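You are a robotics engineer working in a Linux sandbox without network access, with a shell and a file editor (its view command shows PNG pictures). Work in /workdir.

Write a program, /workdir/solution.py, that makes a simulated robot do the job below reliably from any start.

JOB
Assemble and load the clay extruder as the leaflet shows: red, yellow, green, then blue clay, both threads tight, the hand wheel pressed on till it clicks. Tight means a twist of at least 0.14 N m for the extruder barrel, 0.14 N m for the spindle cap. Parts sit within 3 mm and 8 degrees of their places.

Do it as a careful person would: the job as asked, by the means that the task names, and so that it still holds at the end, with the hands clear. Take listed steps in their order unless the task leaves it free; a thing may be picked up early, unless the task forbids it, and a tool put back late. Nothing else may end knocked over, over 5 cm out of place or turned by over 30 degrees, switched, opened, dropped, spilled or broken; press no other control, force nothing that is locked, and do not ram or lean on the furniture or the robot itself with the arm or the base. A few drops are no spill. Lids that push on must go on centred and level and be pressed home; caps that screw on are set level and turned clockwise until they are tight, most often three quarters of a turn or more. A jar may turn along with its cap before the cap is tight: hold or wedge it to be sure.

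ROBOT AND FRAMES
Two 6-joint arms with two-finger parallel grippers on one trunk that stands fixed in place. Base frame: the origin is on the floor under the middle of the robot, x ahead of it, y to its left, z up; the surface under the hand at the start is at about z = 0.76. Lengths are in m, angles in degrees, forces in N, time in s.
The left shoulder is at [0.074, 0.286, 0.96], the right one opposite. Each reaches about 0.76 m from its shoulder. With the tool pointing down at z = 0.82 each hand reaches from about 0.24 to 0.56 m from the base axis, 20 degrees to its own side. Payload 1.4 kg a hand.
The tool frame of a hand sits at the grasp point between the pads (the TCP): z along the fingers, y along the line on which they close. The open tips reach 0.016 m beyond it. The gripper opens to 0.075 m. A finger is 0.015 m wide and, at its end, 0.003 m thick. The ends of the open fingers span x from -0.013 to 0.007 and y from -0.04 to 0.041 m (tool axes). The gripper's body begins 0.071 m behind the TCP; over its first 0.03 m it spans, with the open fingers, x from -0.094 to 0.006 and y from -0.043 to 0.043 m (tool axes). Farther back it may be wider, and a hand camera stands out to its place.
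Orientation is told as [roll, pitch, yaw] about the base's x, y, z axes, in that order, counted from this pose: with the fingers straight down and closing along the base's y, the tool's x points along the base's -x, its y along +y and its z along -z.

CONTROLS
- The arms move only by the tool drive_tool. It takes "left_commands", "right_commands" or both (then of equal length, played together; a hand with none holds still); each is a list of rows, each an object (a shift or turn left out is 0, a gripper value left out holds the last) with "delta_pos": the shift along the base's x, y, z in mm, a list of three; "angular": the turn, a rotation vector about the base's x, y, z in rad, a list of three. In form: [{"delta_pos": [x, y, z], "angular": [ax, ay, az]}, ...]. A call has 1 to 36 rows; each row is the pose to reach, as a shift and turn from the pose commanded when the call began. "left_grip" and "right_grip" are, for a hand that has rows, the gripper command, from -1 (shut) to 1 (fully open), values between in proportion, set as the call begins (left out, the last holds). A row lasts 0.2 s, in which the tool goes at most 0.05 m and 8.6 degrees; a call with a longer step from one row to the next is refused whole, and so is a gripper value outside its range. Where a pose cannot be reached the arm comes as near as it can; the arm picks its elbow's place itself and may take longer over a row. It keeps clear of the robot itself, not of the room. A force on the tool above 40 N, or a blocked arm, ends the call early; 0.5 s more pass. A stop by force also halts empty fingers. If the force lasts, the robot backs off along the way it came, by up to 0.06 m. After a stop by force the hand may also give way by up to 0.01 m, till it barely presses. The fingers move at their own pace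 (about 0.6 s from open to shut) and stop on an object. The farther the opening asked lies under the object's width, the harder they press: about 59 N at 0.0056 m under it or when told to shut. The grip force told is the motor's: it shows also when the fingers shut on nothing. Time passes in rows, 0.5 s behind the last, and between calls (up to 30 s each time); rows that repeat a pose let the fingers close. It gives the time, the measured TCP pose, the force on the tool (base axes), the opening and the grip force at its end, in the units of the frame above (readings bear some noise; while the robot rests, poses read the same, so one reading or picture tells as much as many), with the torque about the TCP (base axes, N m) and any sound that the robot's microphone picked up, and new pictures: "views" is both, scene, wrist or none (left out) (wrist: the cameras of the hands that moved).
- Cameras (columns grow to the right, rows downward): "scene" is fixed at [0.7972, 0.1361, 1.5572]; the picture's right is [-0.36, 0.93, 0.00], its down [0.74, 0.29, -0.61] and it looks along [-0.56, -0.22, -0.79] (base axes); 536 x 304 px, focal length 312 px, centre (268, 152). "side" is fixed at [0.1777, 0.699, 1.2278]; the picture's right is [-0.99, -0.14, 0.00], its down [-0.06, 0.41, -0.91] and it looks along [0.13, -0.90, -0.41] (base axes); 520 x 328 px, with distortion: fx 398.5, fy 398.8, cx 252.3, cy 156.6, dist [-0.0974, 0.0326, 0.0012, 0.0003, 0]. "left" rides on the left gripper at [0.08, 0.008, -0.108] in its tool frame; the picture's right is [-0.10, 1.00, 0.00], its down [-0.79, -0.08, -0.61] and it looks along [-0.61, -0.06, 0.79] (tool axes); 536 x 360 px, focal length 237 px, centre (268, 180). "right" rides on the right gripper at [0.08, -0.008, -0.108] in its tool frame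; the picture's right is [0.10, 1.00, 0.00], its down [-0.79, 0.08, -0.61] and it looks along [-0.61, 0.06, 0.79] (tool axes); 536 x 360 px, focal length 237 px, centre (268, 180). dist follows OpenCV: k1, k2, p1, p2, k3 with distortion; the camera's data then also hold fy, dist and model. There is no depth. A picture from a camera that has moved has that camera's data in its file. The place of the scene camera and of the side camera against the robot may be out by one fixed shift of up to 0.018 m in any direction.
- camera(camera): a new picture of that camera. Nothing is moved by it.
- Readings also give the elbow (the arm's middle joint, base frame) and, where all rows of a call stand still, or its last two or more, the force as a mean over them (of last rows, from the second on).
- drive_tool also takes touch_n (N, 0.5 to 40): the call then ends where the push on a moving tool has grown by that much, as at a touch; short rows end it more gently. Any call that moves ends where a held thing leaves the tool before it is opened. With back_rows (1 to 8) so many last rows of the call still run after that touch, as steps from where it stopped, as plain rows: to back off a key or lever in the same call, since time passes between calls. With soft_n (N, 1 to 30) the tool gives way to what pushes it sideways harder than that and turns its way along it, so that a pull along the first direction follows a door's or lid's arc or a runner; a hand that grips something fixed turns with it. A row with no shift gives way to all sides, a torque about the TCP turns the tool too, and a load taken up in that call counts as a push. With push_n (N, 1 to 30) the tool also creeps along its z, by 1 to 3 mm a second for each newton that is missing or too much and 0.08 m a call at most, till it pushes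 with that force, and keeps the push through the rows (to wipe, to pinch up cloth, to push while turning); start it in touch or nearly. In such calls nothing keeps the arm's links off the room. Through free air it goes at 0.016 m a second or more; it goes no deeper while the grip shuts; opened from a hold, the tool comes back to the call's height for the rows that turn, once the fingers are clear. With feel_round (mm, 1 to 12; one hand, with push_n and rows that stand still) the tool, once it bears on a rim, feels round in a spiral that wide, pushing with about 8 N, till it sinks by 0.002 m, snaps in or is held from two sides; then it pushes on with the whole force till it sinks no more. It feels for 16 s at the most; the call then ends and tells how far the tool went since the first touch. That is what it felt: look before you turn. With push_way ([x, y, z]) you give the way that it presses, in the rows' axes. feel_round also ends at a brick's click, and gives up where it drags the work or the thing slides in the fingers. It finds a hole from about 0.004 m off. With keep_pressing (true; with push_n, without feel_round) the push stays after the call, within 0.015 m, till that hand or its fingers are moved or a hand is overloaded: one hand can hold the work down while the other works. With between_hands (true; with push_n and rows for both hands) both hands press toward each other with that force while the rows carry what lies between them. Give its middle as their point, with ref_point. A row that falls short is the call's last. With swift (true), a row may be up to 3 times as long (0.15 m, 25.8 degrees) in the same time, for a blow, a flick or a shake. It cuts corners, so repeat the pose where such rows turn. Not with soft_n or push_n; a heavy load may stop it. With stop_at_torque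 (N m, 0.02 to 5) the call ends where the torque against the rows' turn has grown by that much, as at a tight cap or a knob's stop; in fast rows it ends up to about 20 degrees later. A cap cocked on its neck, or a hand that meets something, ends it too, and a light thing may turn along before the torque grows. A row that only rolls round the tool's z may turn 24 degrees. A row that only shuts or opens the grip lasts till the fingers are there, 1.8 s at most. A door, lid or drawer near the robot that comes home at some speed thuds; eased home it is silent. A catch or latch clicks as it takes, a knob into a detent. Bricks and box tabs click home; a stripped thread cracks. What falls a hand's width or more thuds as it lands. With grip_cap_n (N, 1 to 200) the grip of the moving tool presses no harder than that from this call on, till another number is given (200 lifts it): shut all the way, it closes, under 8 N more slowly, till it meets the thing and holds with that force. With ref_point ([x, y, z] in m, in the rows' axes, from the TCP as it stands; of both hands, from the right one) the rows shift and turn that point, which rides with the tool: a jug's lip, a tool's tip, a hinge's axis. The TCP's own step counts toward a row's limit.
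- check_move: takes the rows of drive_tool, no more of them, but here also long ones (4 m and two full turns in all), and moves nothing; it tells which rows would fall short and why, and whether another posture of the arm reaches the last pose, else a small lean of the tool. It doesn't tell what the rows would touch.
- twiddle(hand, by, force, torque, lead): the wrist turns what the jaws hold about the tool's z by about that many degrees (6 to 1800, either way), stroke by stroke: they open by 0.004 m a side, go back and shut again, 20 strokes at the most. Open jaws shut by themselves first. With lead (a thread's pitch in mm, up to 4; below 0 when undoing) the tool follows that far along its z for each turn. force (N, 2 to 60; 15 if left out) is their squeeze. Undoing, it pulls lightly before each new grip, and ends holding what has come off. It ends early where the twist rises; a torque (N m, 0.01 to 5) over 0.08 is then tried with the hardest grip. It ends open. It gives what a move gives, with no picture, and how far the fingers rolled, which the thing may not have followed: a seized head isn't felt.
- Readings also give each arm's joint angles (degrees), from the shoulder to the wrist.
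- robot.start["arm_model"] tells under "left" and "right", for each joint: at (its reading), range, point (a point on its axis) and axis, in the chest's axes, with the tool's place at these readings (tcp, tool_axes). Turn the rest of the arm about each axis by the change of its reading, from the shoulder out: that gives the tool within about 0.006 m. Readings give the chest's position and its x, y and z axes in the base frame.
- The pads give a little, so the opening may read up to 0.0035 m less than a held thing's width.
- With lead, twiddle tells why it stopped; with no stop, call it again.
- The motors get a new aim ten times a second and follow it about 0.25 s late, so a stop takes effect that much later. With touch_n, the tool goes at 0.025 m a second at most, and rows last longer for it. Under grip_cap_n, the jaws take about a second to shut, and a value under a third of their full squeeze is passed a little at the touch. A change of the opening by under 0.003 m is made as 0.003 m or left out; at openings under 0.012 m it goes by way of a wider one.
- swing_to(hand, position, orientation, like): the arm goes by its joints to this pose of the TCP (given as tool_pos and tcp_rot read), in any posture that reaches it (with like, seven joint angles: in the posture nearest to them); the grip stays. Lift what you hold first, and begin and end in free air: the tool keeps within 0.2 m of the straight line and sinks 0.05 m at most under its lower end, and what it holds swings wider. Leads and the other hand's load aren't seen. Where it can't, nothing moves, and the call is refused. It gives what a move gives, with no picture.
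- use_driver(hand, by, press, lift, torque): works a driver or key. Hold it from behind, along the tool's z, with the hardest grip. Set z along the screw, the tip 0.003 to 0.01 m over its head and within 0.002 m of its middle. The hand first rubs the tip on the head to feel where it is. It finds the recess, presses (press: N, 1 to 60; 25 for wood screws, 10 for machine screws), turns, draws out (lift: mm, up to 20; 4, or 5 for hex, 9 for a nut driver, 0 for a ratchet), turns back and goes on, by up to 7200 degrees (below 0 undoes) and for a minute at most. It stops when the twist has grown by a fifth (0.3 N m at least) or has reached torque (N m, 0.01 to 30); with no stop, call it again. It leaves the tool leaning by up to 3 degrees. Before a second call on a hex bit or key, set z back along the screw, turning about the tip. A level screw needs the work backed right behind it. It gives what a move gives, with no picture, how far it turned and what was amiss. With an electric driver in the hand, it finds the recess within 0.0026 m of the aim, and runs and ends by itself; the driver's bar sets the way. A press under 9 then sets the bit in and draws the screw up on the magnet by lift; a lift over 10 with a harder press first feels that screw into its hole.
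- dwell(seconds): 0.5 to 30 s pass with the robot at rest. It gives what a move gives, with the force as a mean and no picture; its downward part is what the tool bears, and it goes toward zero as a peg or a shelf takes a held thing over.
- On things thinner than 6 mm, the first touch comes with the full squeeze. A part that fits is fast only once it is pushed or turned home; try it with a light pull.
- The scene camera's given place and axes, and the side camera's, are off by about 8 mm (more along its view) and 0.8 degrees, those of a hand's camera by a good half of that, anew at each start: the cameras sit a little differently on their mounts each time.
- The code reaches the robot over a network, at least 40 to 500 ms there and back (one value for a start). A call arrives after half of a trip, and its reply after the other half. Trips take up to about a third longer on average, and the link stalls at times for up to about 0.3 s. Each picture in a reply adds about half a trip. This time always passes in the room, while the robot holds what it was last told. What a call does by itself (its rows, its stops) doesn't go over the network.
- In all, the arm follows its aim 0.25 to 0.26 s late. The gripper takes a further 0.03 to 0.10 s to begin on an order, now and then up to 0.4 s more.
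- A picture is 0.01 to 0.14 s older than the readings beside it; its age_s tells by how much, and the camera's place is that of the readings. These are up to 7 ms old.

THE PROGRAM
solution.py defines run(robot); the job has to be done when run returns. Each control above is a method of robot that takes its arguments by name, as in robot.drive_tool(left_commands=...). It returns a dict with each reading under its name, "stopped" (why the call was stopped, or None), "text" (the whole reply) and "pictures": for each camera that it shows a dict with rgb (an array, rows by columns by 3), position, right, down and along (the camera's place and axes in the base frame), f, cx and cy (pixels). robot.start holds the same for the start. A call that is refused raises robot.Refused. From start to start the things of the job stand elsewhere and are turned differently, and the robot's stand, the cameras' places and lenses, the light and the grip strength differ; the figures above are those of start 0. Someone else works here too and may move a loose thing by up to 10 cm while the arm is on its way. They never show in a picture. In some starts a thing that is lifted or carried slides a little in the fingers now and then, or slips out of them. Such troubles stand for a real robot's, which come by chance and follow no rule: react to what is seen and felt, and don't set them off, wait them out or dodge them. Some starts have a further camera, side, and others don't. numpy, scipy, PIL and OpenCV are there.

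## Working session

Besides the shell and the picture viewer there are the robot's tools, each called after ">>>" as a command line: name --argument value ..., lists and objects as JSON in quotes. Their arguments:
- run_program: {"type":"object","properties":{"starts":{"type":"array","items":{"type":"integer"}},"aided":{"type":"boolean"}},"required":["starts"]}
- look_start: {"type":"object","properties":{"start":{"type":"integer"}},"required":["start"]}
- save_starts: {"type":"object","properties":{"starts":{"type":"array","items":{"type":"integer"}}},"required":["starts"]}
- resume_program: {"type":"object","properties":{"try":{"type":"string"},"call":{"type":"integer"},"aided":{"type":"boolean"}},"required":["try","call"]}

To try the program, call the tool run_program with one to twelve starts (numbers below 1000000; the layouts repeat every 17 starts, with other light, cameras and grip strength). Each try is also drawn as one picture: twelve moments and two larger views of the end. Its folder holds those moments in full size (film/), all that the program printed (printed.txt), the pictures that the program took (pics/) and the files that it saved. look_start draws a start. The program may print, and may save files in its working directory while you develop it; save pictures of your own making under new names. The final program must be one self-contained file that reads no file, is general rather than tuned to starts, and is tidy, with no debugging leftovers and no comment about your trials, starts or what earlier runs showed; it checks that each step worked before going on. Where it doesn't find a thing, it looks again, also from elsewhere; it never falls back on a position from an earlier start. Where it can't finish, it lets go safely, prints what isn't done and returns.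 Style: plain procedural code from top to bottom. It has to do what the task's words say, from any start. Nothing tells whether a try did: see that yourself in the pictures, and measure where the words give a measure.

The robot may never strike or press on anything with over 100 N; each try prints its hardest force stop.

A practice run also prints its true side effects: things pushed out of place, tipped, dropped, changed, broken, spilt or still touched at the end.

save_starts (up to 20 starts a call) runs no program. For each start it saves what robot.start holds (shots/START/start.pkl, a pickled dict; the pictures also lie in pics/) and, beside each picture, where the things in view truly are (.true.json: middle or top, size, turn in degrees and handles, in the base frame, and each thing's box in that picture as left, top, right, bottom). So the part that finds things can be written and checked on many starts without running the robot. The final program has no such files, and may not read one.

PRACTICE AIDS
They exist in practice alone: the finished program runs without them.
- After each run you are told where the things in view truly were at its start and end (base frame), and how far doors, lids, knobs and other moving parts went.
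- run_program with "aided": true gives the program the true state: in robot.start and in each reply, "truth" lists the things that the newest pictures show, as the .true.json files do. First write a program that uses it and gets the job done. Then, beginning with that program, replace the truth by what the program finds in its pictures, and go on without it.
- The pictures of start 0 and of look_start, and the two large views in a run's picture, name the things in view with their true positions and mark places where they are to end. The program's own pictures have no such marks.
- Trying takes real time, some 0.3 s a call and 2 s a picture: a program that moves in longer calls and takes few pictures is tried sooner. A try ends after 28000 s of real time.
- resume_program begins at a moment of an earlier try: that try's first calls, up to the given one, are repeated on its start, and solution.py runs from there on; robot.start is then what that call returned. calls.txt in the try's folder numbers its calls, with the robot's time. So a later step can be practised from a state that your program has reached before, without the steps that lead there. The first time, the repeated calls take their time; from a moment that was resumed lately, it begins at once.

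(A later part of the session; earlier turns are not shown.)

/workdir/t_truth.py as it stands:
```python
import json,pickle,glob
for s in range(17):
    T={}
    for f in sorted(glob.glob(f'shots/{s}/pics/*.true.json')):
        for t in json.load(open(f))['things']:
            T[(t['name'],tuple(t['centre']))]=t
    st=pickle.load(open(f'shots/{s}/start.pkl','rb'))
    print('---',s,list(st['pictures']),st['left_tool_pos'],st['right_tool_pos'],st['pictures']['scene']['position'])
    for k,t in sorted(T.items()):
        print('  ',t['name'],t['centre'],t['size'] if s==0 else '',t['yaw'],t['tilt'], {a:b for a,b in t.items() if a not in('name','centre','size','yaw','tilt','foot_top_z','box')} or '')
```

View /workdir/v/scenes0.png

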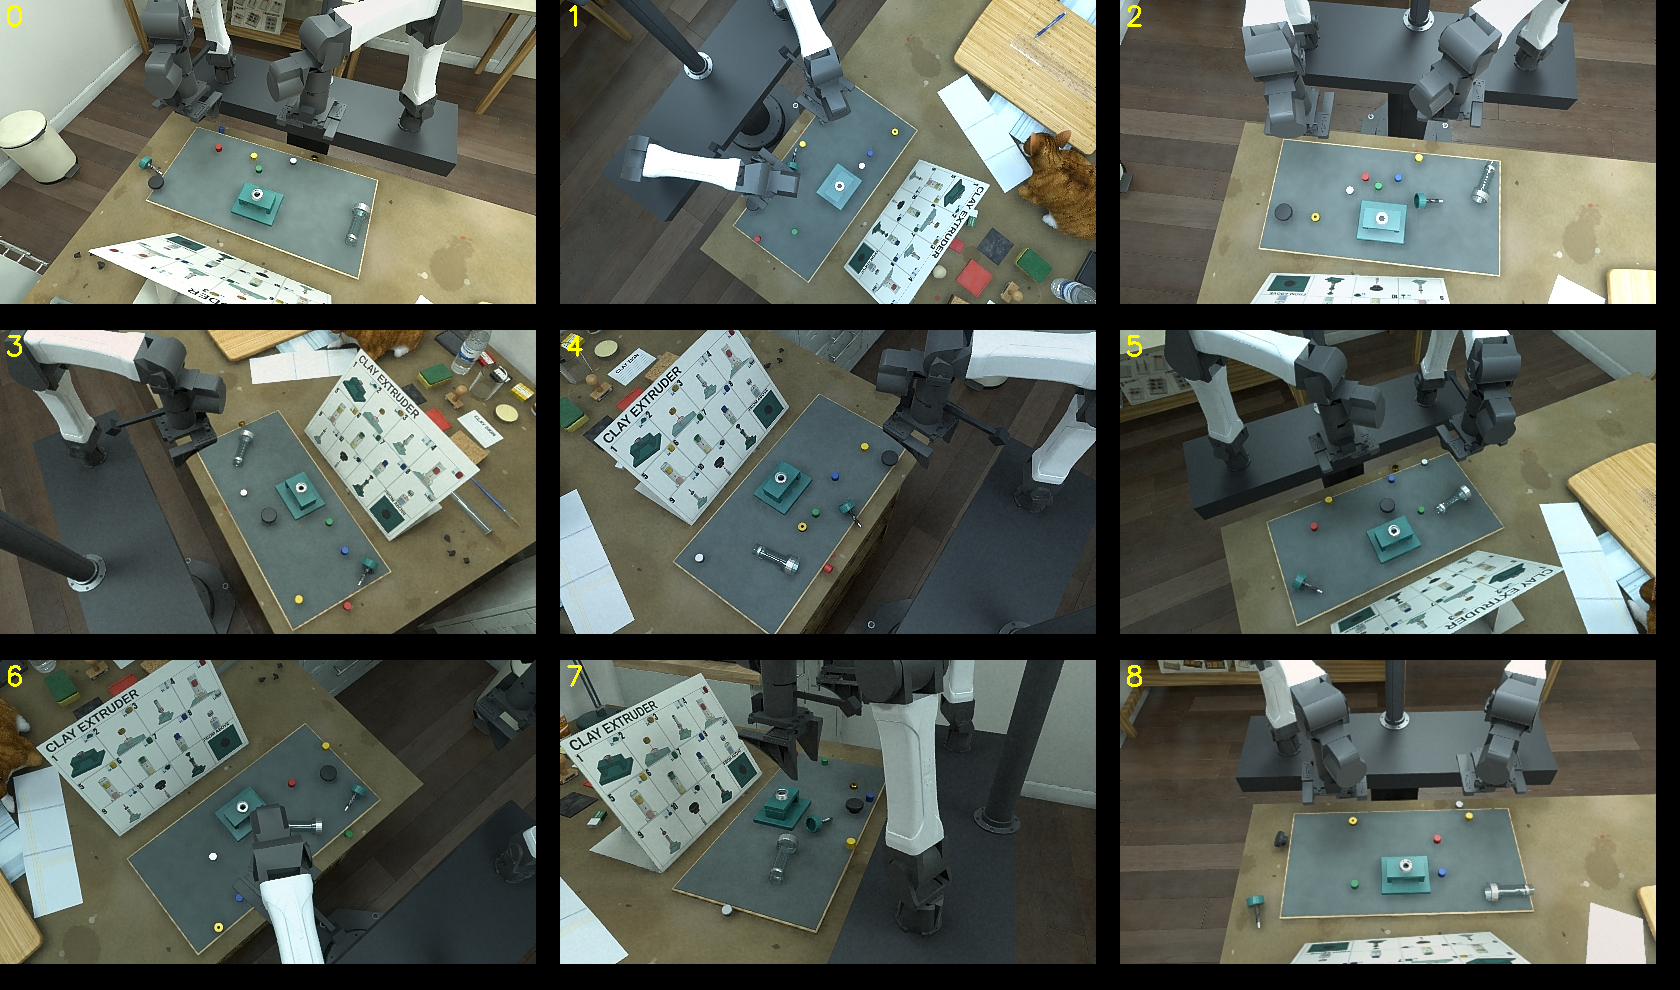

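View /workdir/v/scenes1.png

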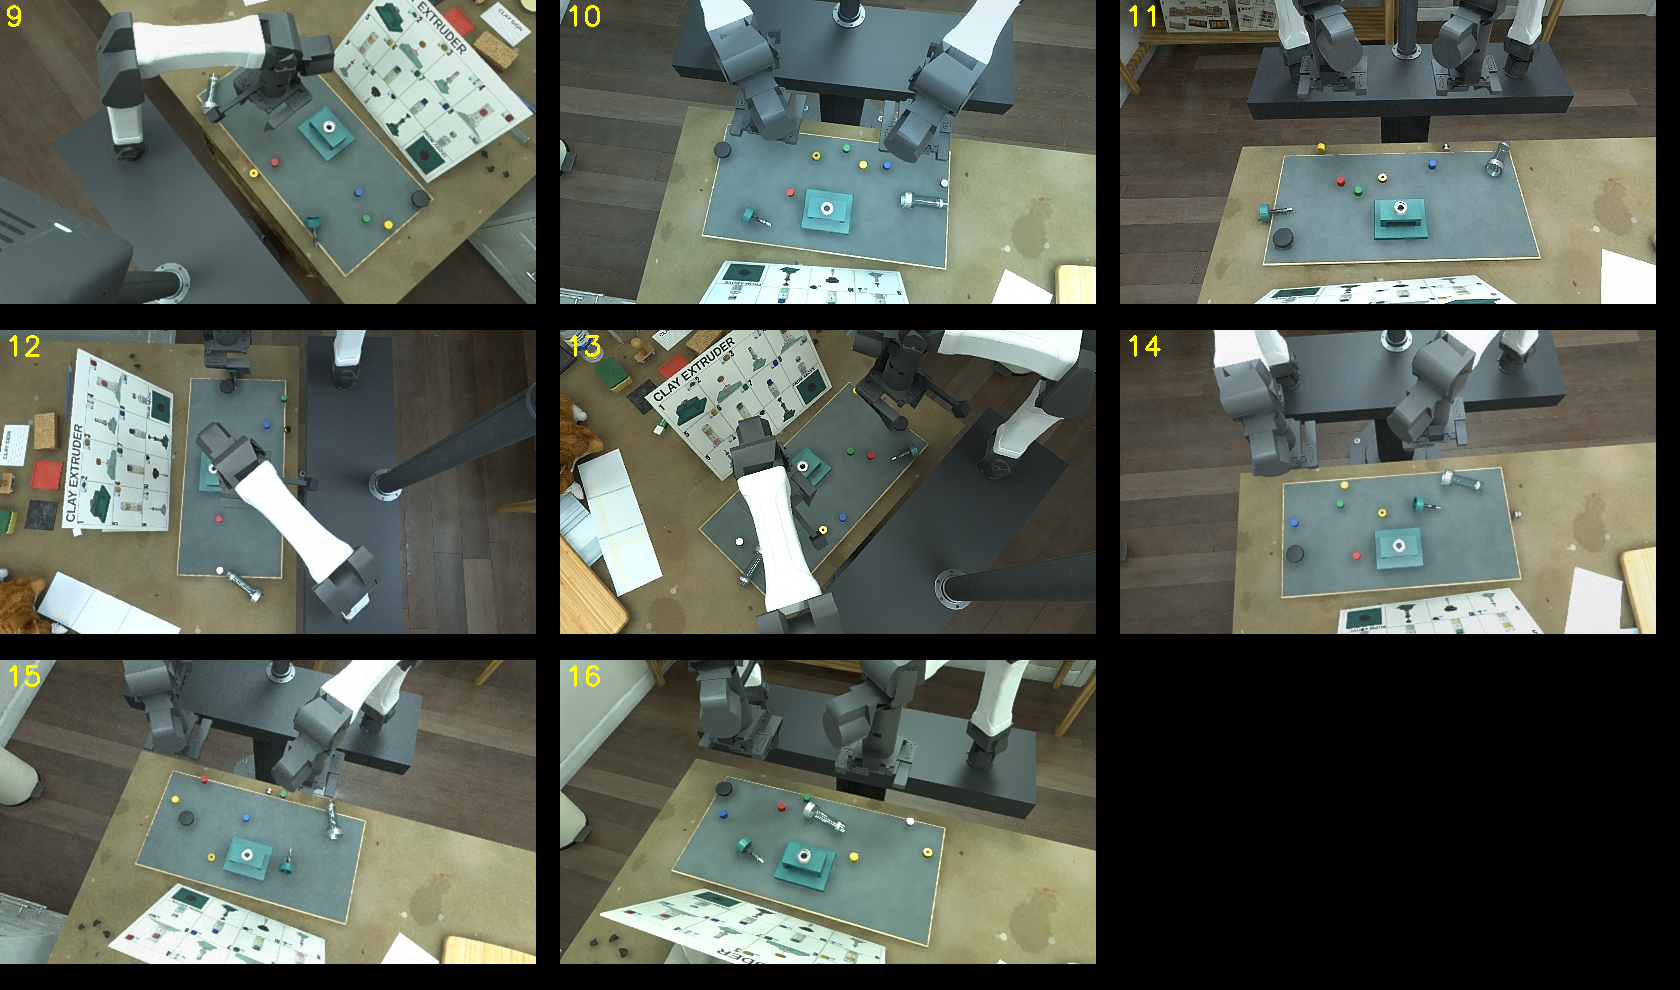

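```bash
cd /workdir; cat > solution.py <<'E'
import numpy as np, cv2, pickle, os, sys
from scipy.spatial.transform import Rotation as Rot
R0=np.diag([-1.,1,-1])
def rpy(r,p,y): return Rot.from_euler('xyz',[r,p,y],degrees=True).as_matrix()@R0
def run(robot):
    print(os.getcwd(), os.listdir('.'), sys.version, cv2.__version__, os.path.exists('/workdir/t_truth.py'))
    print([a for a in dir(robot) if not a.startswith('__')])
    st=robot.start
    cmd={h:(np.array(st[h+'_tool_pos']),rpy(*st[h+'_tcp_rot'])) for h in('left','right')}
    def go(h,p,R,views='none',**k):
        p0,Ra=cmd[h]; p=np.array(p,float)
        rv=Rot.from_matrix(R@Ra.T).as_rotvec(); d=p-p0
        n=int(max(2,np.ceil(np.linalg.norm(d)/0.03),np.ceil(np.degrees(np.linalg.norm(rv))/7)))
        rows=[{'delta_pos':(d*1000*min(1,i/n)).tolist(),'angular':(rv*min(1,i/n)).tolist()} for i in range(1,n+3)]
        r=robot.drive_tool(**{h+'_commands':rows},views=views,**k)
        cmd[h]=(p,R)
        print('go',h,p,'->',r[h+'_tool_pos'],r[h+'_tcp_rot'],r['stopped'],r[h+'_joint angles'],r[h+'_force'])
        return r
    r=go('left',[0.3,0.3,1.0],rpy(0,0,0)); print(r['text']); print(r.keys())
    for y in (-0.14,-0.02,0.1):
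        for (x,z,pt) in ((0.53,0.95,-35),(0.56,1.02,-35),(0.52,0.88,-30)):
            r=go('right',[x,y,z],rpy(0,pt,0),views='wrist')
    print(r['text'])
    r=go('right',[0.4,-0.04,0.95],rpy(0,0,0),views='both')
    r=go('right',[0.4,-0.04,0.87],rpy(0,0,0),views='wrist')
    r=go('right',[0.4,-0.04,0.87],rpy(0,30,0),views='wrist')
    r=go('right',[0.35,-0.04,0.87],rpy(0,-20,0),views='wrist')
    r=go('right',[0.4,-0.3,0.95],rpy(0,0,0),views='wrist')
    r=go('right',[0.42,-0.36,0.83],rpy(0,0,0),views='wrist')
    r=go('left',[0.39,0.22,0.85],rpy(0,0,0),views='wrist')
    r=go('left',[0.25,0.03,0.95],rpy(0,0,0),views='wrist')
    r=go('left',[0.25,0.03,0.82],rpy(0,0,0),views='wrist')
    print(robot.camera(camera='scene').keys())
E
```

```text
(no output)
```

>>> run_program --starts '[0]' --aided true

```text
start 0: the program ran to its end; ended at 39 s after 20 calls; force stops 1, the hardest at 40 N; side effects: none; picture: runs/003_start0/film.png
truly, at the start (base frame, m): brass die middle [0.212, 0.064, 0.769], turned 131.0 degrees; clay pellet middle [0.286, -0.225, 0.778], turned -68.0 degrees; clay pellet middle [0.278, -0.109, 0.778], turned 66.0 degrees; clay pellet middle [0.316, -0.078, 0.778], turned -89.0 degrees; clay pellet middle [0.209, -0.254, 0.771], turned -98.0 degrees; piston middle [0.252, 0.008, 0.776], turned -12.0 degrees; extruder barrel middle [0.394, 0.224, 0.788], turned -78.0 degrees; spindle cap middle [0.42, -0.379, 0.774], turned 170.0 degrees; hand wheel middle [0.466, -0.332, 0.782], turned -34.0 degrees; extruder board middle [0.37, -0.04, 0.764], turned -90.0 degrees; extruder stand middle [0.42, -0.04, 0.799], turned -90.0 degrees; extruder leaflet middle [0.671, -0.004, 0.893], turned -90.0 degrees
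truly, at the end (base frame, m): brass die middle [0.212, 0.064, 0.769], turned 131.0 degrees; clay pellet middle [0.286, -0.225, 0.778], turned -68.0 degrees; clay pellet middle [0.276, -0.108, 0.778], turned 65.0 degrees; clay pellet middle [0.316, -0.078, 0.778], turned -89.0 degrees; clay pellet middle [0.208, -0.254, 0.771], turned -98.0 degrees; piston middle [0.252, 0.008, 0.776], turned -12.0 degrees; extruder barrel middle [0.394, 0.224, 0.788], turned -78.0 degrees; spindle cap middle [0.42, -0.379, 0.774], turned 170.0 degrees; hand wheel middle [0.466, -0.332, 0.782], turned -34.0 degrees; extruder board middle [0.37, -0.04, 0.764], turned -90.0 degrees; extruder stand middle [0.407, -0.048, 0.799], turned -91.0 degrees; burnt clay offcut middle [0.71, -0.41, 0.766], turned 10.0 degrees; burnt clay offcut middle [0.71, -0.34, 0.766], turned -90.0 degrees; extruder leaflet middle [0.671, -0.004, 0.893], turned -90.0 degrees
truly, parts that move: cat's head turns from -20 (shut) to 20 (open) degrees: -0 at the start, -0 to -0 on the way, -0 at the end
e [42.7, 68.9, 0.0, 15.8, 67.5, 111.3, 37.1] [-1.7, -2.6, 0.7]
go right [0.52 0.1  0.88] -> [0.479, 0.0557, 0.7844] [-3.5, -30.1, 1.8] None [44.3, 61.6, 0.0, 57.4, 40.2, 112.5, 39.2] [4.0, 3.7, 9.2]
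time_s: 18.6
left_tool_pos: [0.3006, 0.3014, 0.9971]
left_tcp_rot: [0.7, 0.6, 0.6]
left_force: [1.9, -1.2, 0.6]
left_mean force: [1.72, -0.75, 0.11]
left_ft_torque: [0.05, 0.02, 0.12]
left_gripper_width: 0.0751
left_grasp_force: 0.0
left_joint angles: [0.0, 3.3, 0.0, 97.4, 79.9, 90.7, 0.6]
left_elbow: [0.0951, 0.3, 1.2241]
right_tool_pos: [0.479, 0.0557, 0.7844]
right_tcp_rot: [-3.5, -30.1, 1.8]
right_force: [4.0, 3.7, 9.2]
right_mean force: [5.06, 4.02, 8.69]
right_ft_torque: [-0.45, 0.2, 0.02]
right_gripper_width: 0.0751
right_grasp_force: 0.1
right_joint angles: [44.3, 61.6, 0.0, 57.4, 40.2, 112.5, 39.2]
right_elbow: [0.2411, -0.1241, 1.0859]
right joints allow a turn about the tool's z of: [70.0, -160.0]
chest position: [-0.0001, -0.0, 0.9599]
chest axes: [[1.0, 0.0, 0.0002], [0.0, 1.0, 0.0001], [-0.0002, -0.0001, 1.0]]
go right [ 0.4  -0.04  0.95] -> [0.3815, -0.0569, 0.8331] [2.8, -5.4, -0.2] None [33.9, 37.1, 0.0, 88.6, 48.2, 90.7, 34.0] [5.7, 3.6, 3.3]
go right [ 0.4  -0.04  0.87] -> [0.3524, -0.0734, 0.8044] [-0.5, 1.0, -0.1] stopped in row 4 (right hand): the force on the tool passed its limit at 40 N (the readings are from after the stop); the commanded pose is now the measured one [33.9, 39.6, 0.0, 92.5, 49.1, 89.9, 34.0] [-0.3, 0.2, 0.2]
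go right [ 0.4  -0.04  0.87] -> [0.3561, -0.0688, 0.8247] [1.4, 28.5, 0.4] None [28.8, 64.4, 0.0, 52.4, 88.0, 75.6, 25.6] [-7.1, -3.6, 6.0]
go right [ 0.35 -0.04  0.87] -> [0.2994, -0.077, 0.8001] [-1.8, -16.8, 0.5] None [44.3, 21.8, 0.0, 121.5, 25.7, 102.9, 42.8] [4.8, 3.2, -0.7]
go right [ 0.4  -0.3   0.95] -> [0.3547, -0.3328, 0.8841] [-1.6, -0.4, -0.3] None [-4.8, 17.9, 0.0, 105.9, 55.7, 91.6, -4.5] [-5.5, 1.3, -0.4]
go right [ 0.42 -0.36  0.83] -> [0.3656, -0.3898, 0.7762] [-0.7, 2.4, -0.1] None [-13.8, 35.8, 0.0, 107.1, 39.2, 91.2, -13.8] [-3.4, 1.6, 3.3]
go left [0.39 0.22 0.85] -> [0.3795, 0.225, 0.8493] [0.9, 1.9, 0.1] None [11.9, 29.3, 0.0, 98.4, 54.4, 90.5, 11.9] [-6.0, 2.2, 0.2]
go left [0.25 0.03 0.95] -> [0.2503, 0.034, 0.9419] [0.7, 0.9, -0.2] None [48.5, 19.6, 0.0, 90.4, 71.2, 89.8, 48.3] [-1.4, 2.4, -2.9]
go left [0.25 0.03 0.82] -> [0.2505, 0.0306, 0.8257] [0.3, 0.5, -0.1] None [48.9, 27.6, 0.0, 106.7, 46.3, 89.8, 48.7] [0.2, -1.4, 1.3]
dict_keys(['stopped', 'text', 'taken', 'truth', 'pictures'])
```

```bash
cd /workdir/runs/003_start0; ls . pics film; cat printed.txt | head -50; cat calls.txt | cut -c1-200
```

```text
.:
calls.txt
film
film.png
pics
printed.txt
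solution.py

film:
00_0s.png
01_5s.png
02_11s.png
03_11s.png
04_17s.png
05_21s.png
06_27s.png
07_32s.png
08_37s.png
09_37s.png
10_39s.png
11_39s.png

pics:
000_left.json
000_left.png
000_right.json
000_right.png
000_scene.json
000_scene.png
000_side.json
000_side.png
002_right.json
002_right.png
004_right.json
004_right.png
005_right.json
005_right.png
006_right.json
006_right.png
008_right.json
008_right.png
009_right.json
009_right.png
010_right.json
010_right.png
011_right.json
011_right.png
013_right.json
013_right.png
014_right.json
014_right.png
014_scene.json
014_scene.png
015_right.json
015_right.png
016_right.json
016_right.png
017_right.json
017_right.png
019_right.json
019_right.png
020_right.json
020_right.png
022_left.json
022_left.png
023_left.json
023_left.png
025_left.json
025_left.png
026_scene.json
026_scene.png
/workdir/runs/003_start0 ['.link', 'solution.py', 'printed.txt', 'pics'] 3.13.15 (main, Aug  5 2026, 12:25:43) [GCC 15.3.0] 4.12.0 True
['Refused', '_answer', '_n', 'start']
go left [0.3 0.3 1. ] -> [0.3007, 0.3011, 0.9969] [0.8, 0.7, 0.6] None [0.1, 3.4, 0.0, 97.4, 79.9, 90.8, 0.8] [1.3, -0.8, 0.5]
time_s: 2.8
left_tool_pos: [0.3007, 0.3011, 0.9969]
left_tcp_rot: [0.8, 0.7, 0.6]
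left_force: [1.3, -0.8, 0.5]
left_mean force: [1.67, -0.57, -0.02]
left_ft_torque: [0.1, 0.01, 0.06]
left_gripper_width: 0.0751
left_grasp_force: 0.0
left_joint angles: [0.1, 3.4, 0.0, 97.4, 79.9, 90.8, 0.8]
left_elbow: [0.096, 0.3002, 1.224]
right_tool_pos: [0.3303, -0.2184, 0.9941]
right_tcp_rot: [1.2, -0.7, 0.2]
right_force: [-0.1, 0.1, -0.4]
right_mean force: [0.09, -0.28, -0.19]
right_ft_torque: [0.0, -0.01, -0.01]
right_gripper_width: 0.0751
right_grasp_force: 0.0
right_joint angles: [14.1, 10.7, 0.0, 89.6, 78.8, 89.0, 13.9]
right_elbow: [0.1272, -0.2828, 1.219]
left joints allow a turn about the tool's z of: [120.0, -120.0]
chest position: [0.0001, -0.0, 0.9599]
chest axes: [[1.0, 0.0, 0.0], [0.0, 1.0, 0.0], [0.0, 0.0, 1.0]]
dict_keys(['stopped', 'text', 'time_s', 'left_tool_pos', 'left_tcp_rot', 'left_force', 'left_mean force', 'left_ft_torque', 'left_gripper_width', 'left_grasp_force', 'left_joint angles', 'left_elbow', 'right_tool_pos', 'right_tcp_rot', 'right_force', 'right_mean force', 'right_ft_torque', 'right_gripper_width', 'right_grasp_force', 'right_joint angles', 'right_elbow', "left joints allow a turn about the tool's z of", 'chest position', 'chest axes', 'truth', 'pictures'])
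go right [ 0.53 -0.14  0.95] -> [0.5193, -0.1446, 0.952] [-0.1, -33.3, 0.6] None [21.0, 27.8, 0.0, 79.5, 41.2, 101.1, 17.2] [-5.3, -3.9, -0.8]
go right [ 0.56 -0.14  1.02] -> [0.5606, -0.1331, 1.0298] [1.3, -36.4, -0.5] None [20.5, 39.4, 0.0, 44.4, 61.3, 101.1, 17.1] [-11.3, -3.3, -6.1]
go right [ 0.52 -0.14  0.88] -> [0.5176, -0.1459, 0.8737] [-1.6, -28.6, 1.0] None [20.8, 34.7, 0.0, 85.3, 33.4, 100.9, 17.6] [4.7, 2.5, 0.5]
go right [ 0.53 -0.02  0.95] -> [0.5319, -0.019, 0.9575] [1.6, -35.8, 0.0] None [34.0, 44.8, 0.0, 51.4, 52.2, 107.6, 28.4] [-9.1, -7.2, -3.0]
go right [ 0.56 -0.02  1.02] -> [0.5521, -0.0095, 1.0146] [4.9, -39.6, -2.3] None [33.6, 57.3, 0.0, 16.2, 70.1, 107.6, 28.3] [-3.6, -2.5, 1.1]
go right [ 0.52 -0.02  0.88] -> [0.502, -0.0297, 0.8353] [-2.3, -28.8, 0.9] None [34.6, 47.4, 0.0, 72.2, 37.1, 107.5, 30.7] [7.5, 5.7, -1.2]
go right [0.53 0.1  0.95] -> [0.5191, 0.0751, 0.9171] [3.5, -36.0, -1.3] None [42.7, 68.2, 0.0, 16.3, 65.6, 111.3, 37.1] [-1.6, -3.2, 0.2]
go right [0.56 0.1  1.02] -> [0.5141, 0.0702, 0.9095] [1.7, -34.4, -0.2] None [42.7, 68.9, 0.0, 15.8, 67.5, 111.3, 37.1] [-1.7, -2.6, 0.7]
go right [0.52 0.1  0.88] -> [0.479, 0.0557, 0.7844] [-3.5, -30.1, 1.8] None [44.3, 61.6, 0.0, 57.4, 40.2, 112.5, 39.2] [4.0, 3.7, 9.2]
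time_s: 18.6
left_tool_pos: [0.3006, 0.3014, 0.9971]
left_tcp_rot: [0.7, 0.6, 0.6]
left_force: [1.9, -1.2, 0.6]
left_mean force: [1.72, -0.75, 0.11]
left_ft_torque: [0.05, 0.02, 0.12]
left_gripper_width: 0.0751
left_grasp_force: 0.0
left_joint angles: [0.0, 3.3, 0.0, 97.4, 79.9, 90.7, 0.6]
left_elbow: [0.0951, 0.3, 1.2241]
right_tool_pos: [0.479, 0.0557, 0.7844]
right_tcp_rot: [-3.5, -30.1, 1.8]
right_force: [4.0, 3.7, 9.2]
right_mean force: [5.06, 4.02, 8.69]
right_ft_torque: [-0.45, 0.2, 0.02]
1 2.8 s drive_tool
2 5.5 s drive_tool
3 7.1 s drive_tool
4 9.1 s drive_tool
5 11.1 s drive_tool
6 12.1 s drive_tool
7 14.1 s drive_tool
8 15.7 s drive_tool
9 16.6 s drive_tool
10 18.6 s drive_tool
11 21.0 s drive_tool
12 22.3 s drive_tool
13 24.3 s drive_tool
14 26.9 s drive_tool
15 29.9 s drive_tool
16 31.9 s drive_tool
17 34.3 s drive_tool
18 37.1 s drive_tool
19 39.1 s drive_tool
20 39.2 s camera
```

View /workdir/runs/003_start0/film.png

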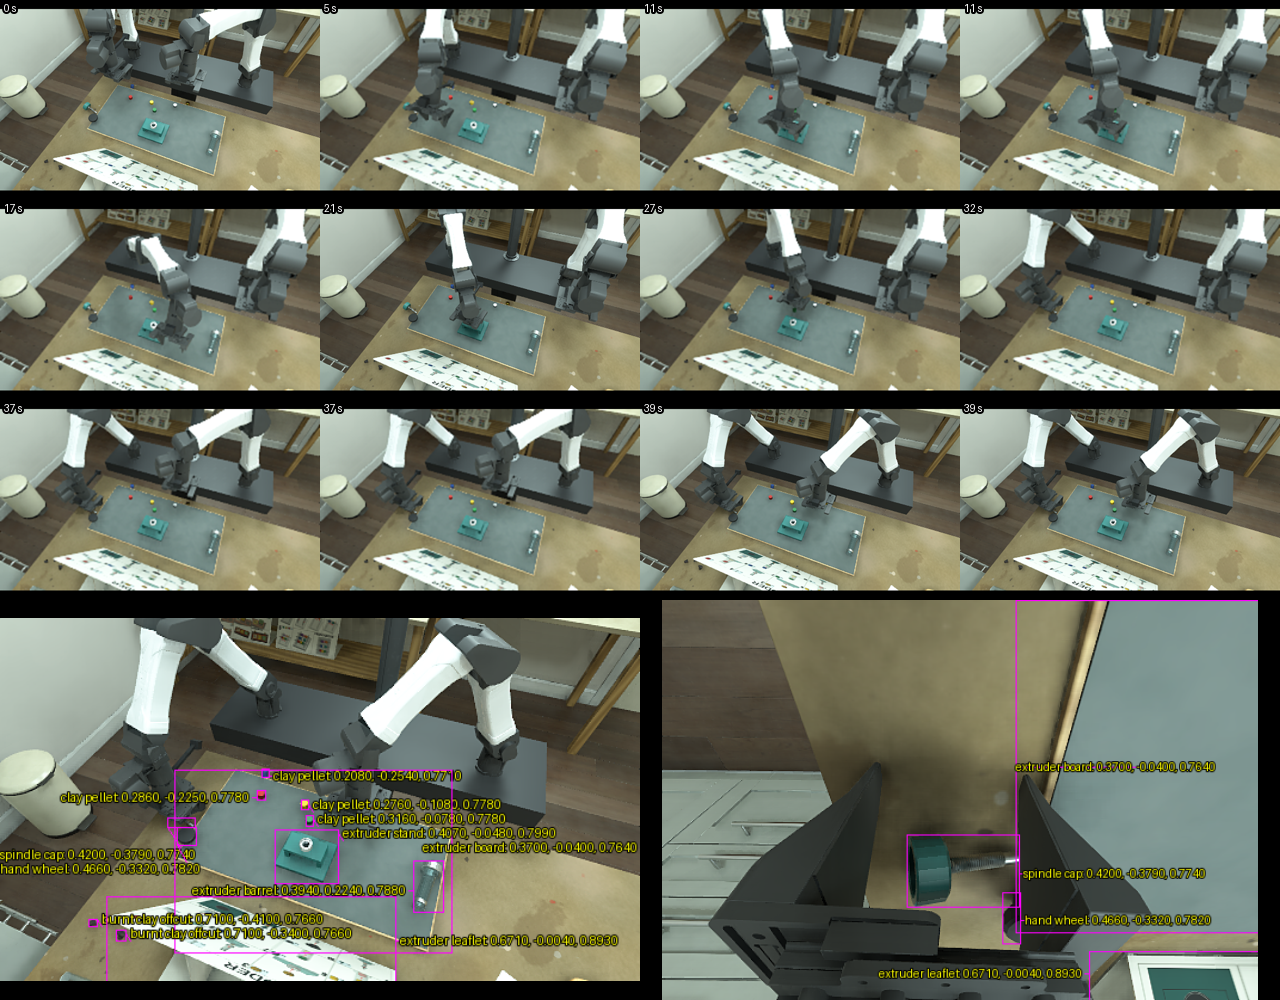

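```bash
cd /workdir; cat > mont.py <<'E'
import sys,cv2,numpy as np
# usage: mont.py out cols scale rot files...
out,cols,sc,rot=sys.argv[1],int(sys.argv[2]),float(sys.argv[3]),int(sys.argv[4])
ims=[]
for f in sys.argv[5:]:
    im=cv2.imread(f)
    if rot: im=im[::-1,::-1].copy()
    im=cv2.resize(im,None,fx=sc,fy=sc,interpolation=cv2.INTER_CUBIC if sc>1 else cv2.INTER_AREA)
    cv2.putText(im,f.split('/')[-1][:-4],(4,16),0,0.55,(0,255,255),2); ims.append(im)
H=max(i.shape[0] for i in ims);W=max(i.shape[1] for i in ims)
ims=[np.pad(i,((0,H-i.shape[0]),(0,W-i.shape[1]),(0,0))) for i in ims]
while len(ims)%cols: ims.append(ims[0]*0)
cv2.imwrite(out,np.vstack([np.hstack(ims[i:i+cols]) for i in range(0,len(ims),cols)]))
E
P=runs/003_start0/pics; python3 mont.py v/a.png 3 1 1 $P/00[2-9]_right.png $P/01[0-3]_right.png
```

```text
(no output)
```

View /workdir/v/a.png

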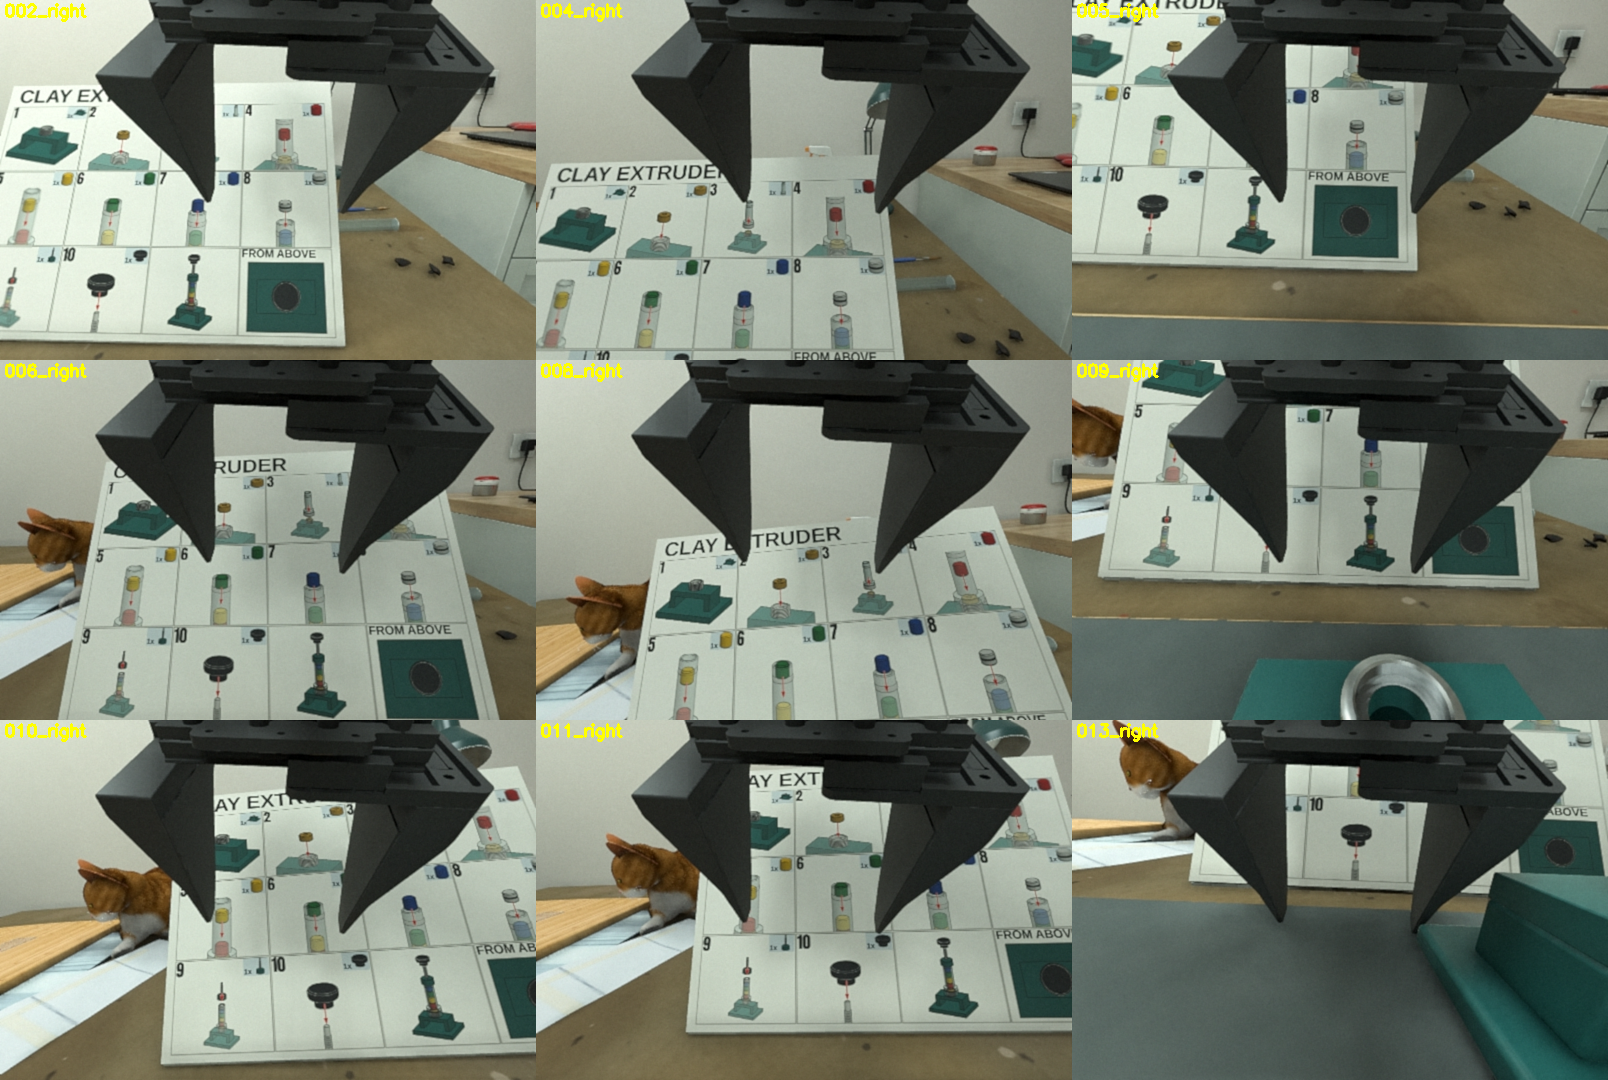

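```bash
cd /workdir; P=runs/003_start0/pics; python3 -c "
import cv2,numpy as np
a=cv2.imread('$P/008_right.png')[::-1,::-1][150:360,90:536]
b=cv2.imread('$P/006_right.png')[::-1,::-1][170:360,50:496]
cv2.imwrite('v/a.png',cv2.resize(np.vstack([a,b]),None,fx=3.5,fy=3.5,interpolation=cv2.INTER_CUBIC))
"; python3 mont.py v/b.png 3 1 0 $P/01[4-9]_right.png $P/02*_right.png $P/02*_left.png
```

```text
(no output)
```

View /workdir/v/a.png

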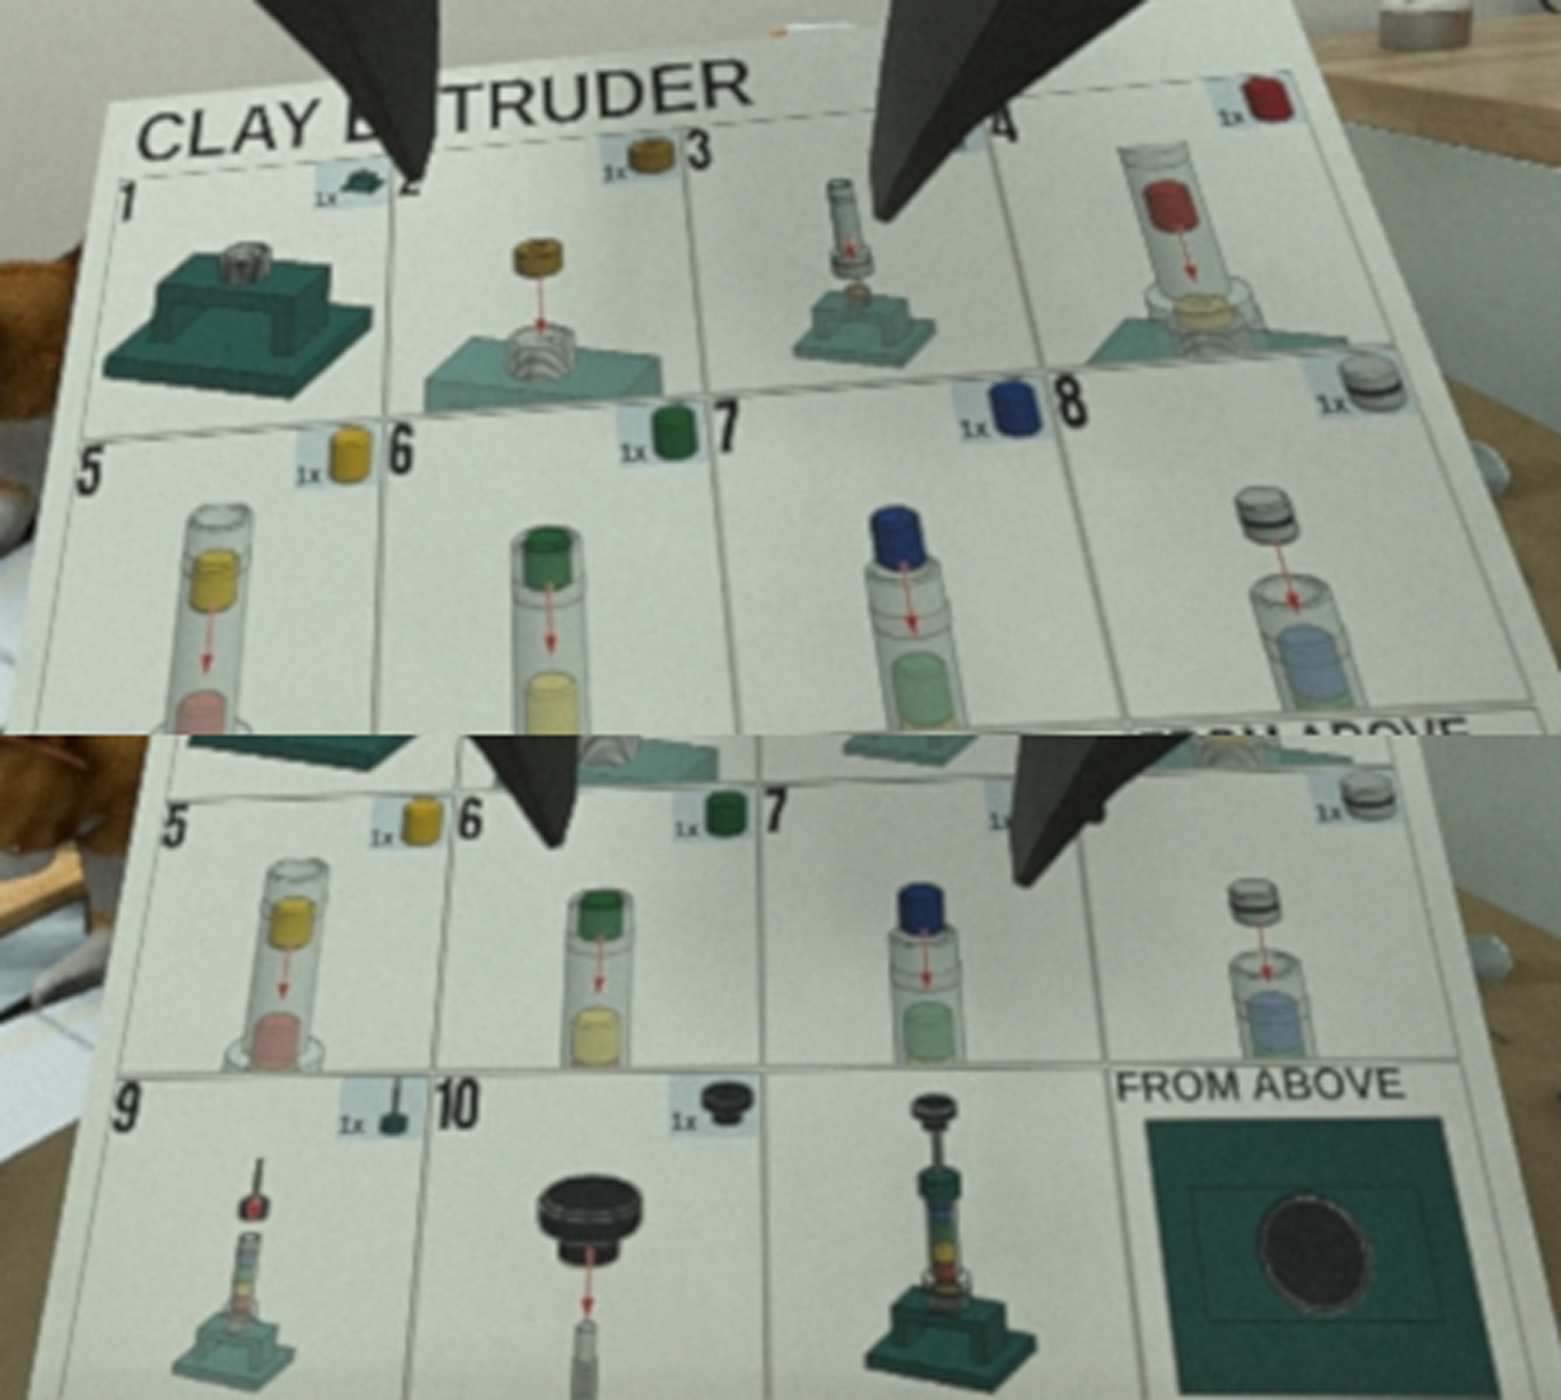

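View /workdir/v/b.png

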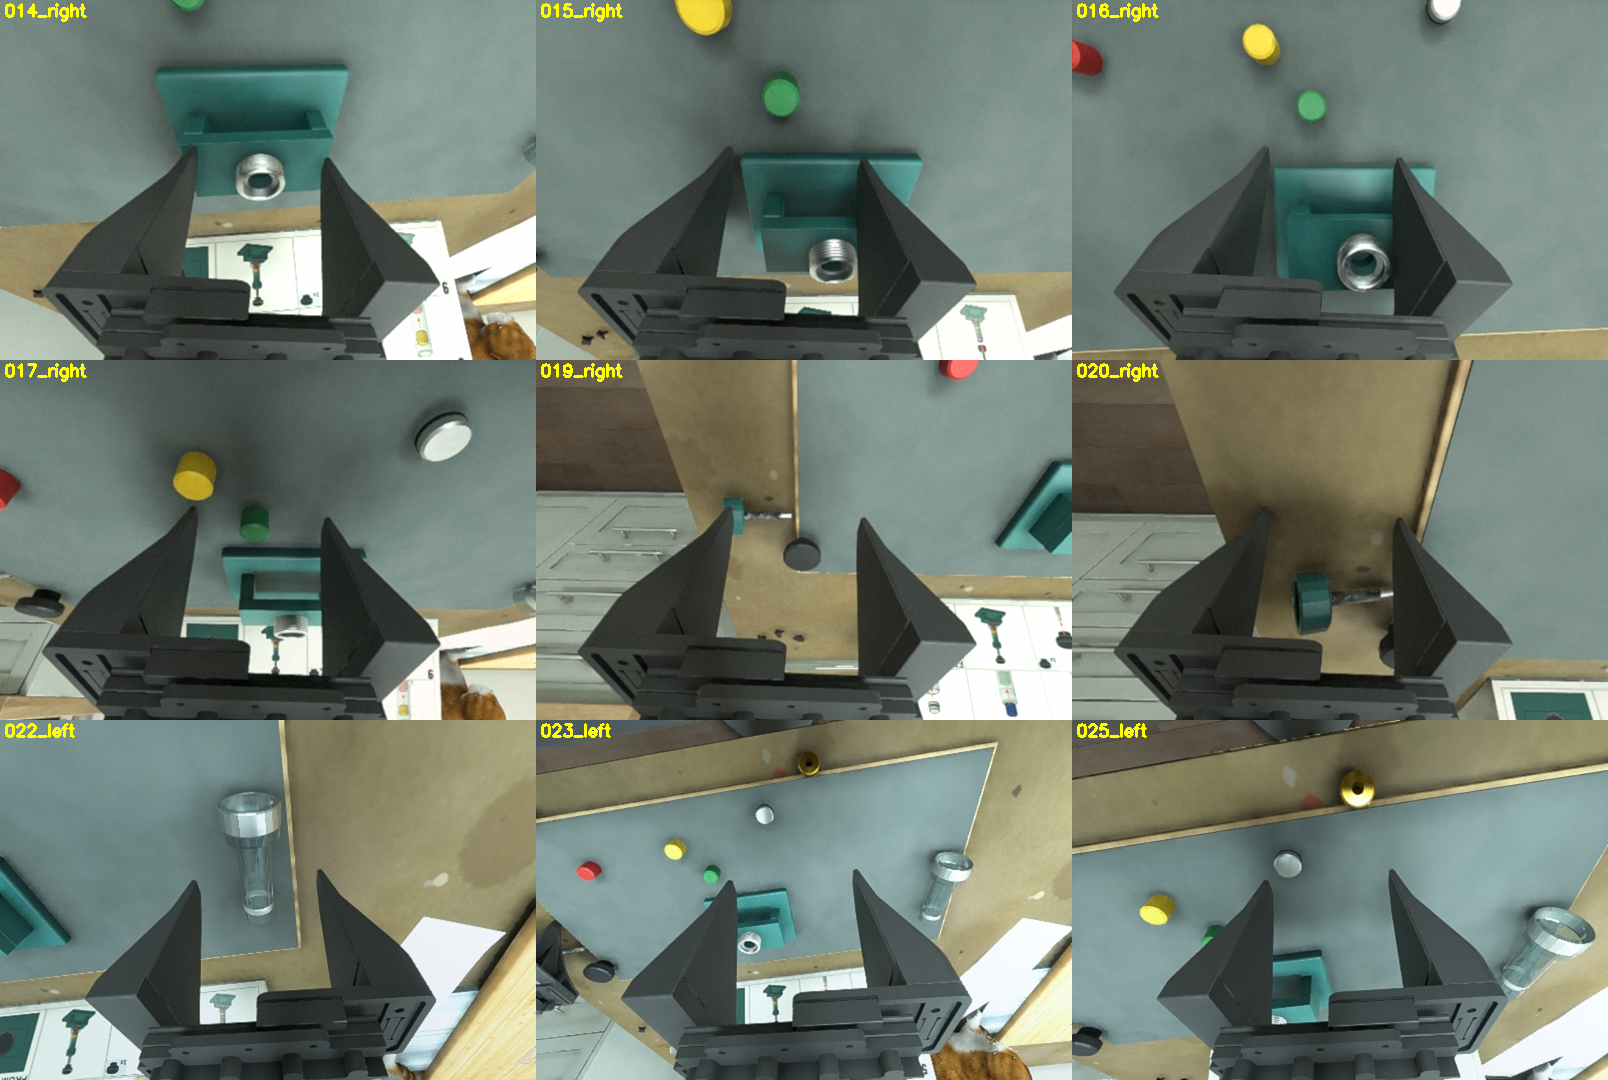

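```bash
cd /workdir; pip list 2>/dev/null; cat > kin0.py <<'E'
import pickle,numpy as np
from scipy.spatial.transform import Rotation as Rot
np.set_printoptions(precision=4,suppress=True,linewidth=150)
def rez(m,q):
    at=np.array(m['at']);T=np.eye(4);pts=[];axs=[]
    for i in range(7):
        a=np.array(m['axis'][i]);p=np.array(m['point'][i])
        pts.append(T[:3,:3]@p+T[:3,3]);axs.append(T[:3,:3]@a)
        if i==2: continue
        R=Rot.from_rotvec(a/np.linalg.norm(a)*np.radians(q[i]-at[i])).as_matrix()
        A=np.eye(4);A[:3,:3]=R;A[:3,3]=p-R@p;T=T@A
    return np.array(pts),np.array(axs),T[:3,:3]@m['tcp']+T[:3,3],T[:3,:3]@np.array(m['tool_axes']).T
for s in (0,3,9):
    st=pickle.load(open(f'shots/{s}/start.pkl','rb'))
    for h in('left','right'):
        p,a,t,R=rez(st['arm_model'][h],[0,0,0,90,90,90,0])
        if s==0: print(h);print(np.hstack([p,a]))
        print(s,h,t,R.ravel())
        R0=Rot.from_euler('xyz',st[h+'_tcp_rot'],degrees=True).as_matrix()@np.diag([-1,1,-1])
        c=st['pictures'][h]
        print('   cam',R0.T@(c['position']-st[h+'_tool_pos']),R0.T@c['right'],R0.T@c['down'],R0.T@c['along'])
st=pickle.load(open(f'shots/0/start.pkl','rb'))
for q,pp in (([21.0, 27.8, 0.0, 79.5, 41.2, 101.1, 17.2],[0.5193, -0.1446, 0.952,-0.1, -33.3, 0.6]),([28.8, 64.4, 0.0, 52.4, 88.0, 75.6, 25.6],[0.3561, -0.0688, 0.8247,1.4, 28.5, 0.4]),([44.3, 21.8, 0.0, 121.5, 25.7, 102.9, 42.8],[0.2994, -0.077, 0.8001,-1.8, -16.8, 0.5])):
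    p,a,t,R=rez(st['arm_model']['right'],q);print(t+[0,0,.96],Rot.from_matrix(R@np.diag([-1,1,-1])).as_euler('xyz',degrees=True),pp)
E
python3 kin0.py
```

```text
left
[[ 0.06    0.3    -0.0409  0.      0.     -1.    ]
 [ 0.08    0.3     0.      0.      1.      0.    ]
 [ 0.08    0.3     0.      0.      0.      0.    ]
 [ 0.08    0.2999  0.264   0.      1.     -0.    ]
 [ 0.325   0.3     0.324   0.      1.     -0.    ]
 [ 0.3644  0.3     0.2499  1.0001 -0.      0.    ]
 [ 0.3251  0.3     0.2147 -0.     -0.      1.    ]]
0 left [0.281  0.3    0.0837] [-1.     -0.      0.     -0.      1.      0.     -0.      0.0001 -1.    ]
   cam [ 0.0799  0.0077 -0.1082] [-0.0959  0.9954  0.0005] [-0.7867 -0.0755 -0.6128] [-0.6099 -0.0592  0.7902]
right
[[ 0.06   -0.3    -0.0409  0.      0.      1.    ]
 [ 0.08   -0.3     0.      0.0001  1.      0.    ]
 [ 0.08   -0.3     0.      0.      0.      0.    ]
 [ 0.08   -0.2999  0.264   0.0001  1.     -0.    ]
 [ 0.325  -0.3     0.324   0.0001  1.     -0.    ]
 [ 0.3645 -0.3     0.25   -1.      0.      0.0001]
 [ 0.325  -0.3     0.2147 -0.0001  0.0001 -1.    ]]
0 right [ 0.281  -0.3     0.0837] [-1.      0.0001 -0.0001  0.0001  1.      0.0001  0.      0.     -1.    ]
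   cam [ 0.0795 -0.0072 -0.1084] [ 0.0981  0.9952 -0.0005] [-0.7859  0.0773 -0.6135] [-0.6105  0.0606  0.7897]
3 left [0.281  0.3    0.0837] [-1.     -0.0001 -0.     -0.0001  1.     -0.     -0.     -0.0001 -1.    ]
   cam [ 0.0796  0.0074 -0.1081] [-0.0971  0.9953  0.0005] [-0.7861 -0.0764 -0.6133] [-0.6104 -0.0599  0.7898]
3 right [ 0.281  -0.3     0.0836] [-1.      0.     -0.0001  0.      1.     -0.      0.0001 -0.     -1.    ]
   cam [ 0.0806 -0.0079 -0.1088] [0.0974 0.9952 0.0023] [-0.7864  0.0783 -0.6128] [-0.61    0.0579  0.7903]
9 left [0.281  0.3    0.0837] [-1.  0.  0.  0.  1. -0. -0.  0. -1.]
   cam [ 0.0809  0.0078 -0.1077] [-0.0984  0.9951  0.0001] [-0.7863 -0.0777 -0.613 ] [-0.61   -0.0605  0.7901]
9 right [ 0.281  -0.3     0.0837] [-1.     -0.0001  0.     -0.      1.     -0.0001 -0.0001 -0.0001 -1.    ]
   cam [ 0.0798 -0.0072 -0.1083] [0.0962 0.9954 0.    ] [-0.7862  0.076  -0.6133] [-0.6105  0.059   0.7898]
[ 0.519  -0.1444  0.9516] [ -0.1546 -33.2041   0.7021] [0.5193, -0.1446, 0.952, -0.1, -33.3, 0.6]
[ 0.3564 -0.0688  0.8247] [ 1.4563 28.4179  0.3799] [0.3561, -0.0688, 0.8247, 1.4, 28.5, 0.4]
[ 0.2997 -0.0772  0.8   ] [ -1.864  -16.7876   0.5226] [0.2994, -0.077, 0.8001, -1.8, -16.8, 0.5]
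```

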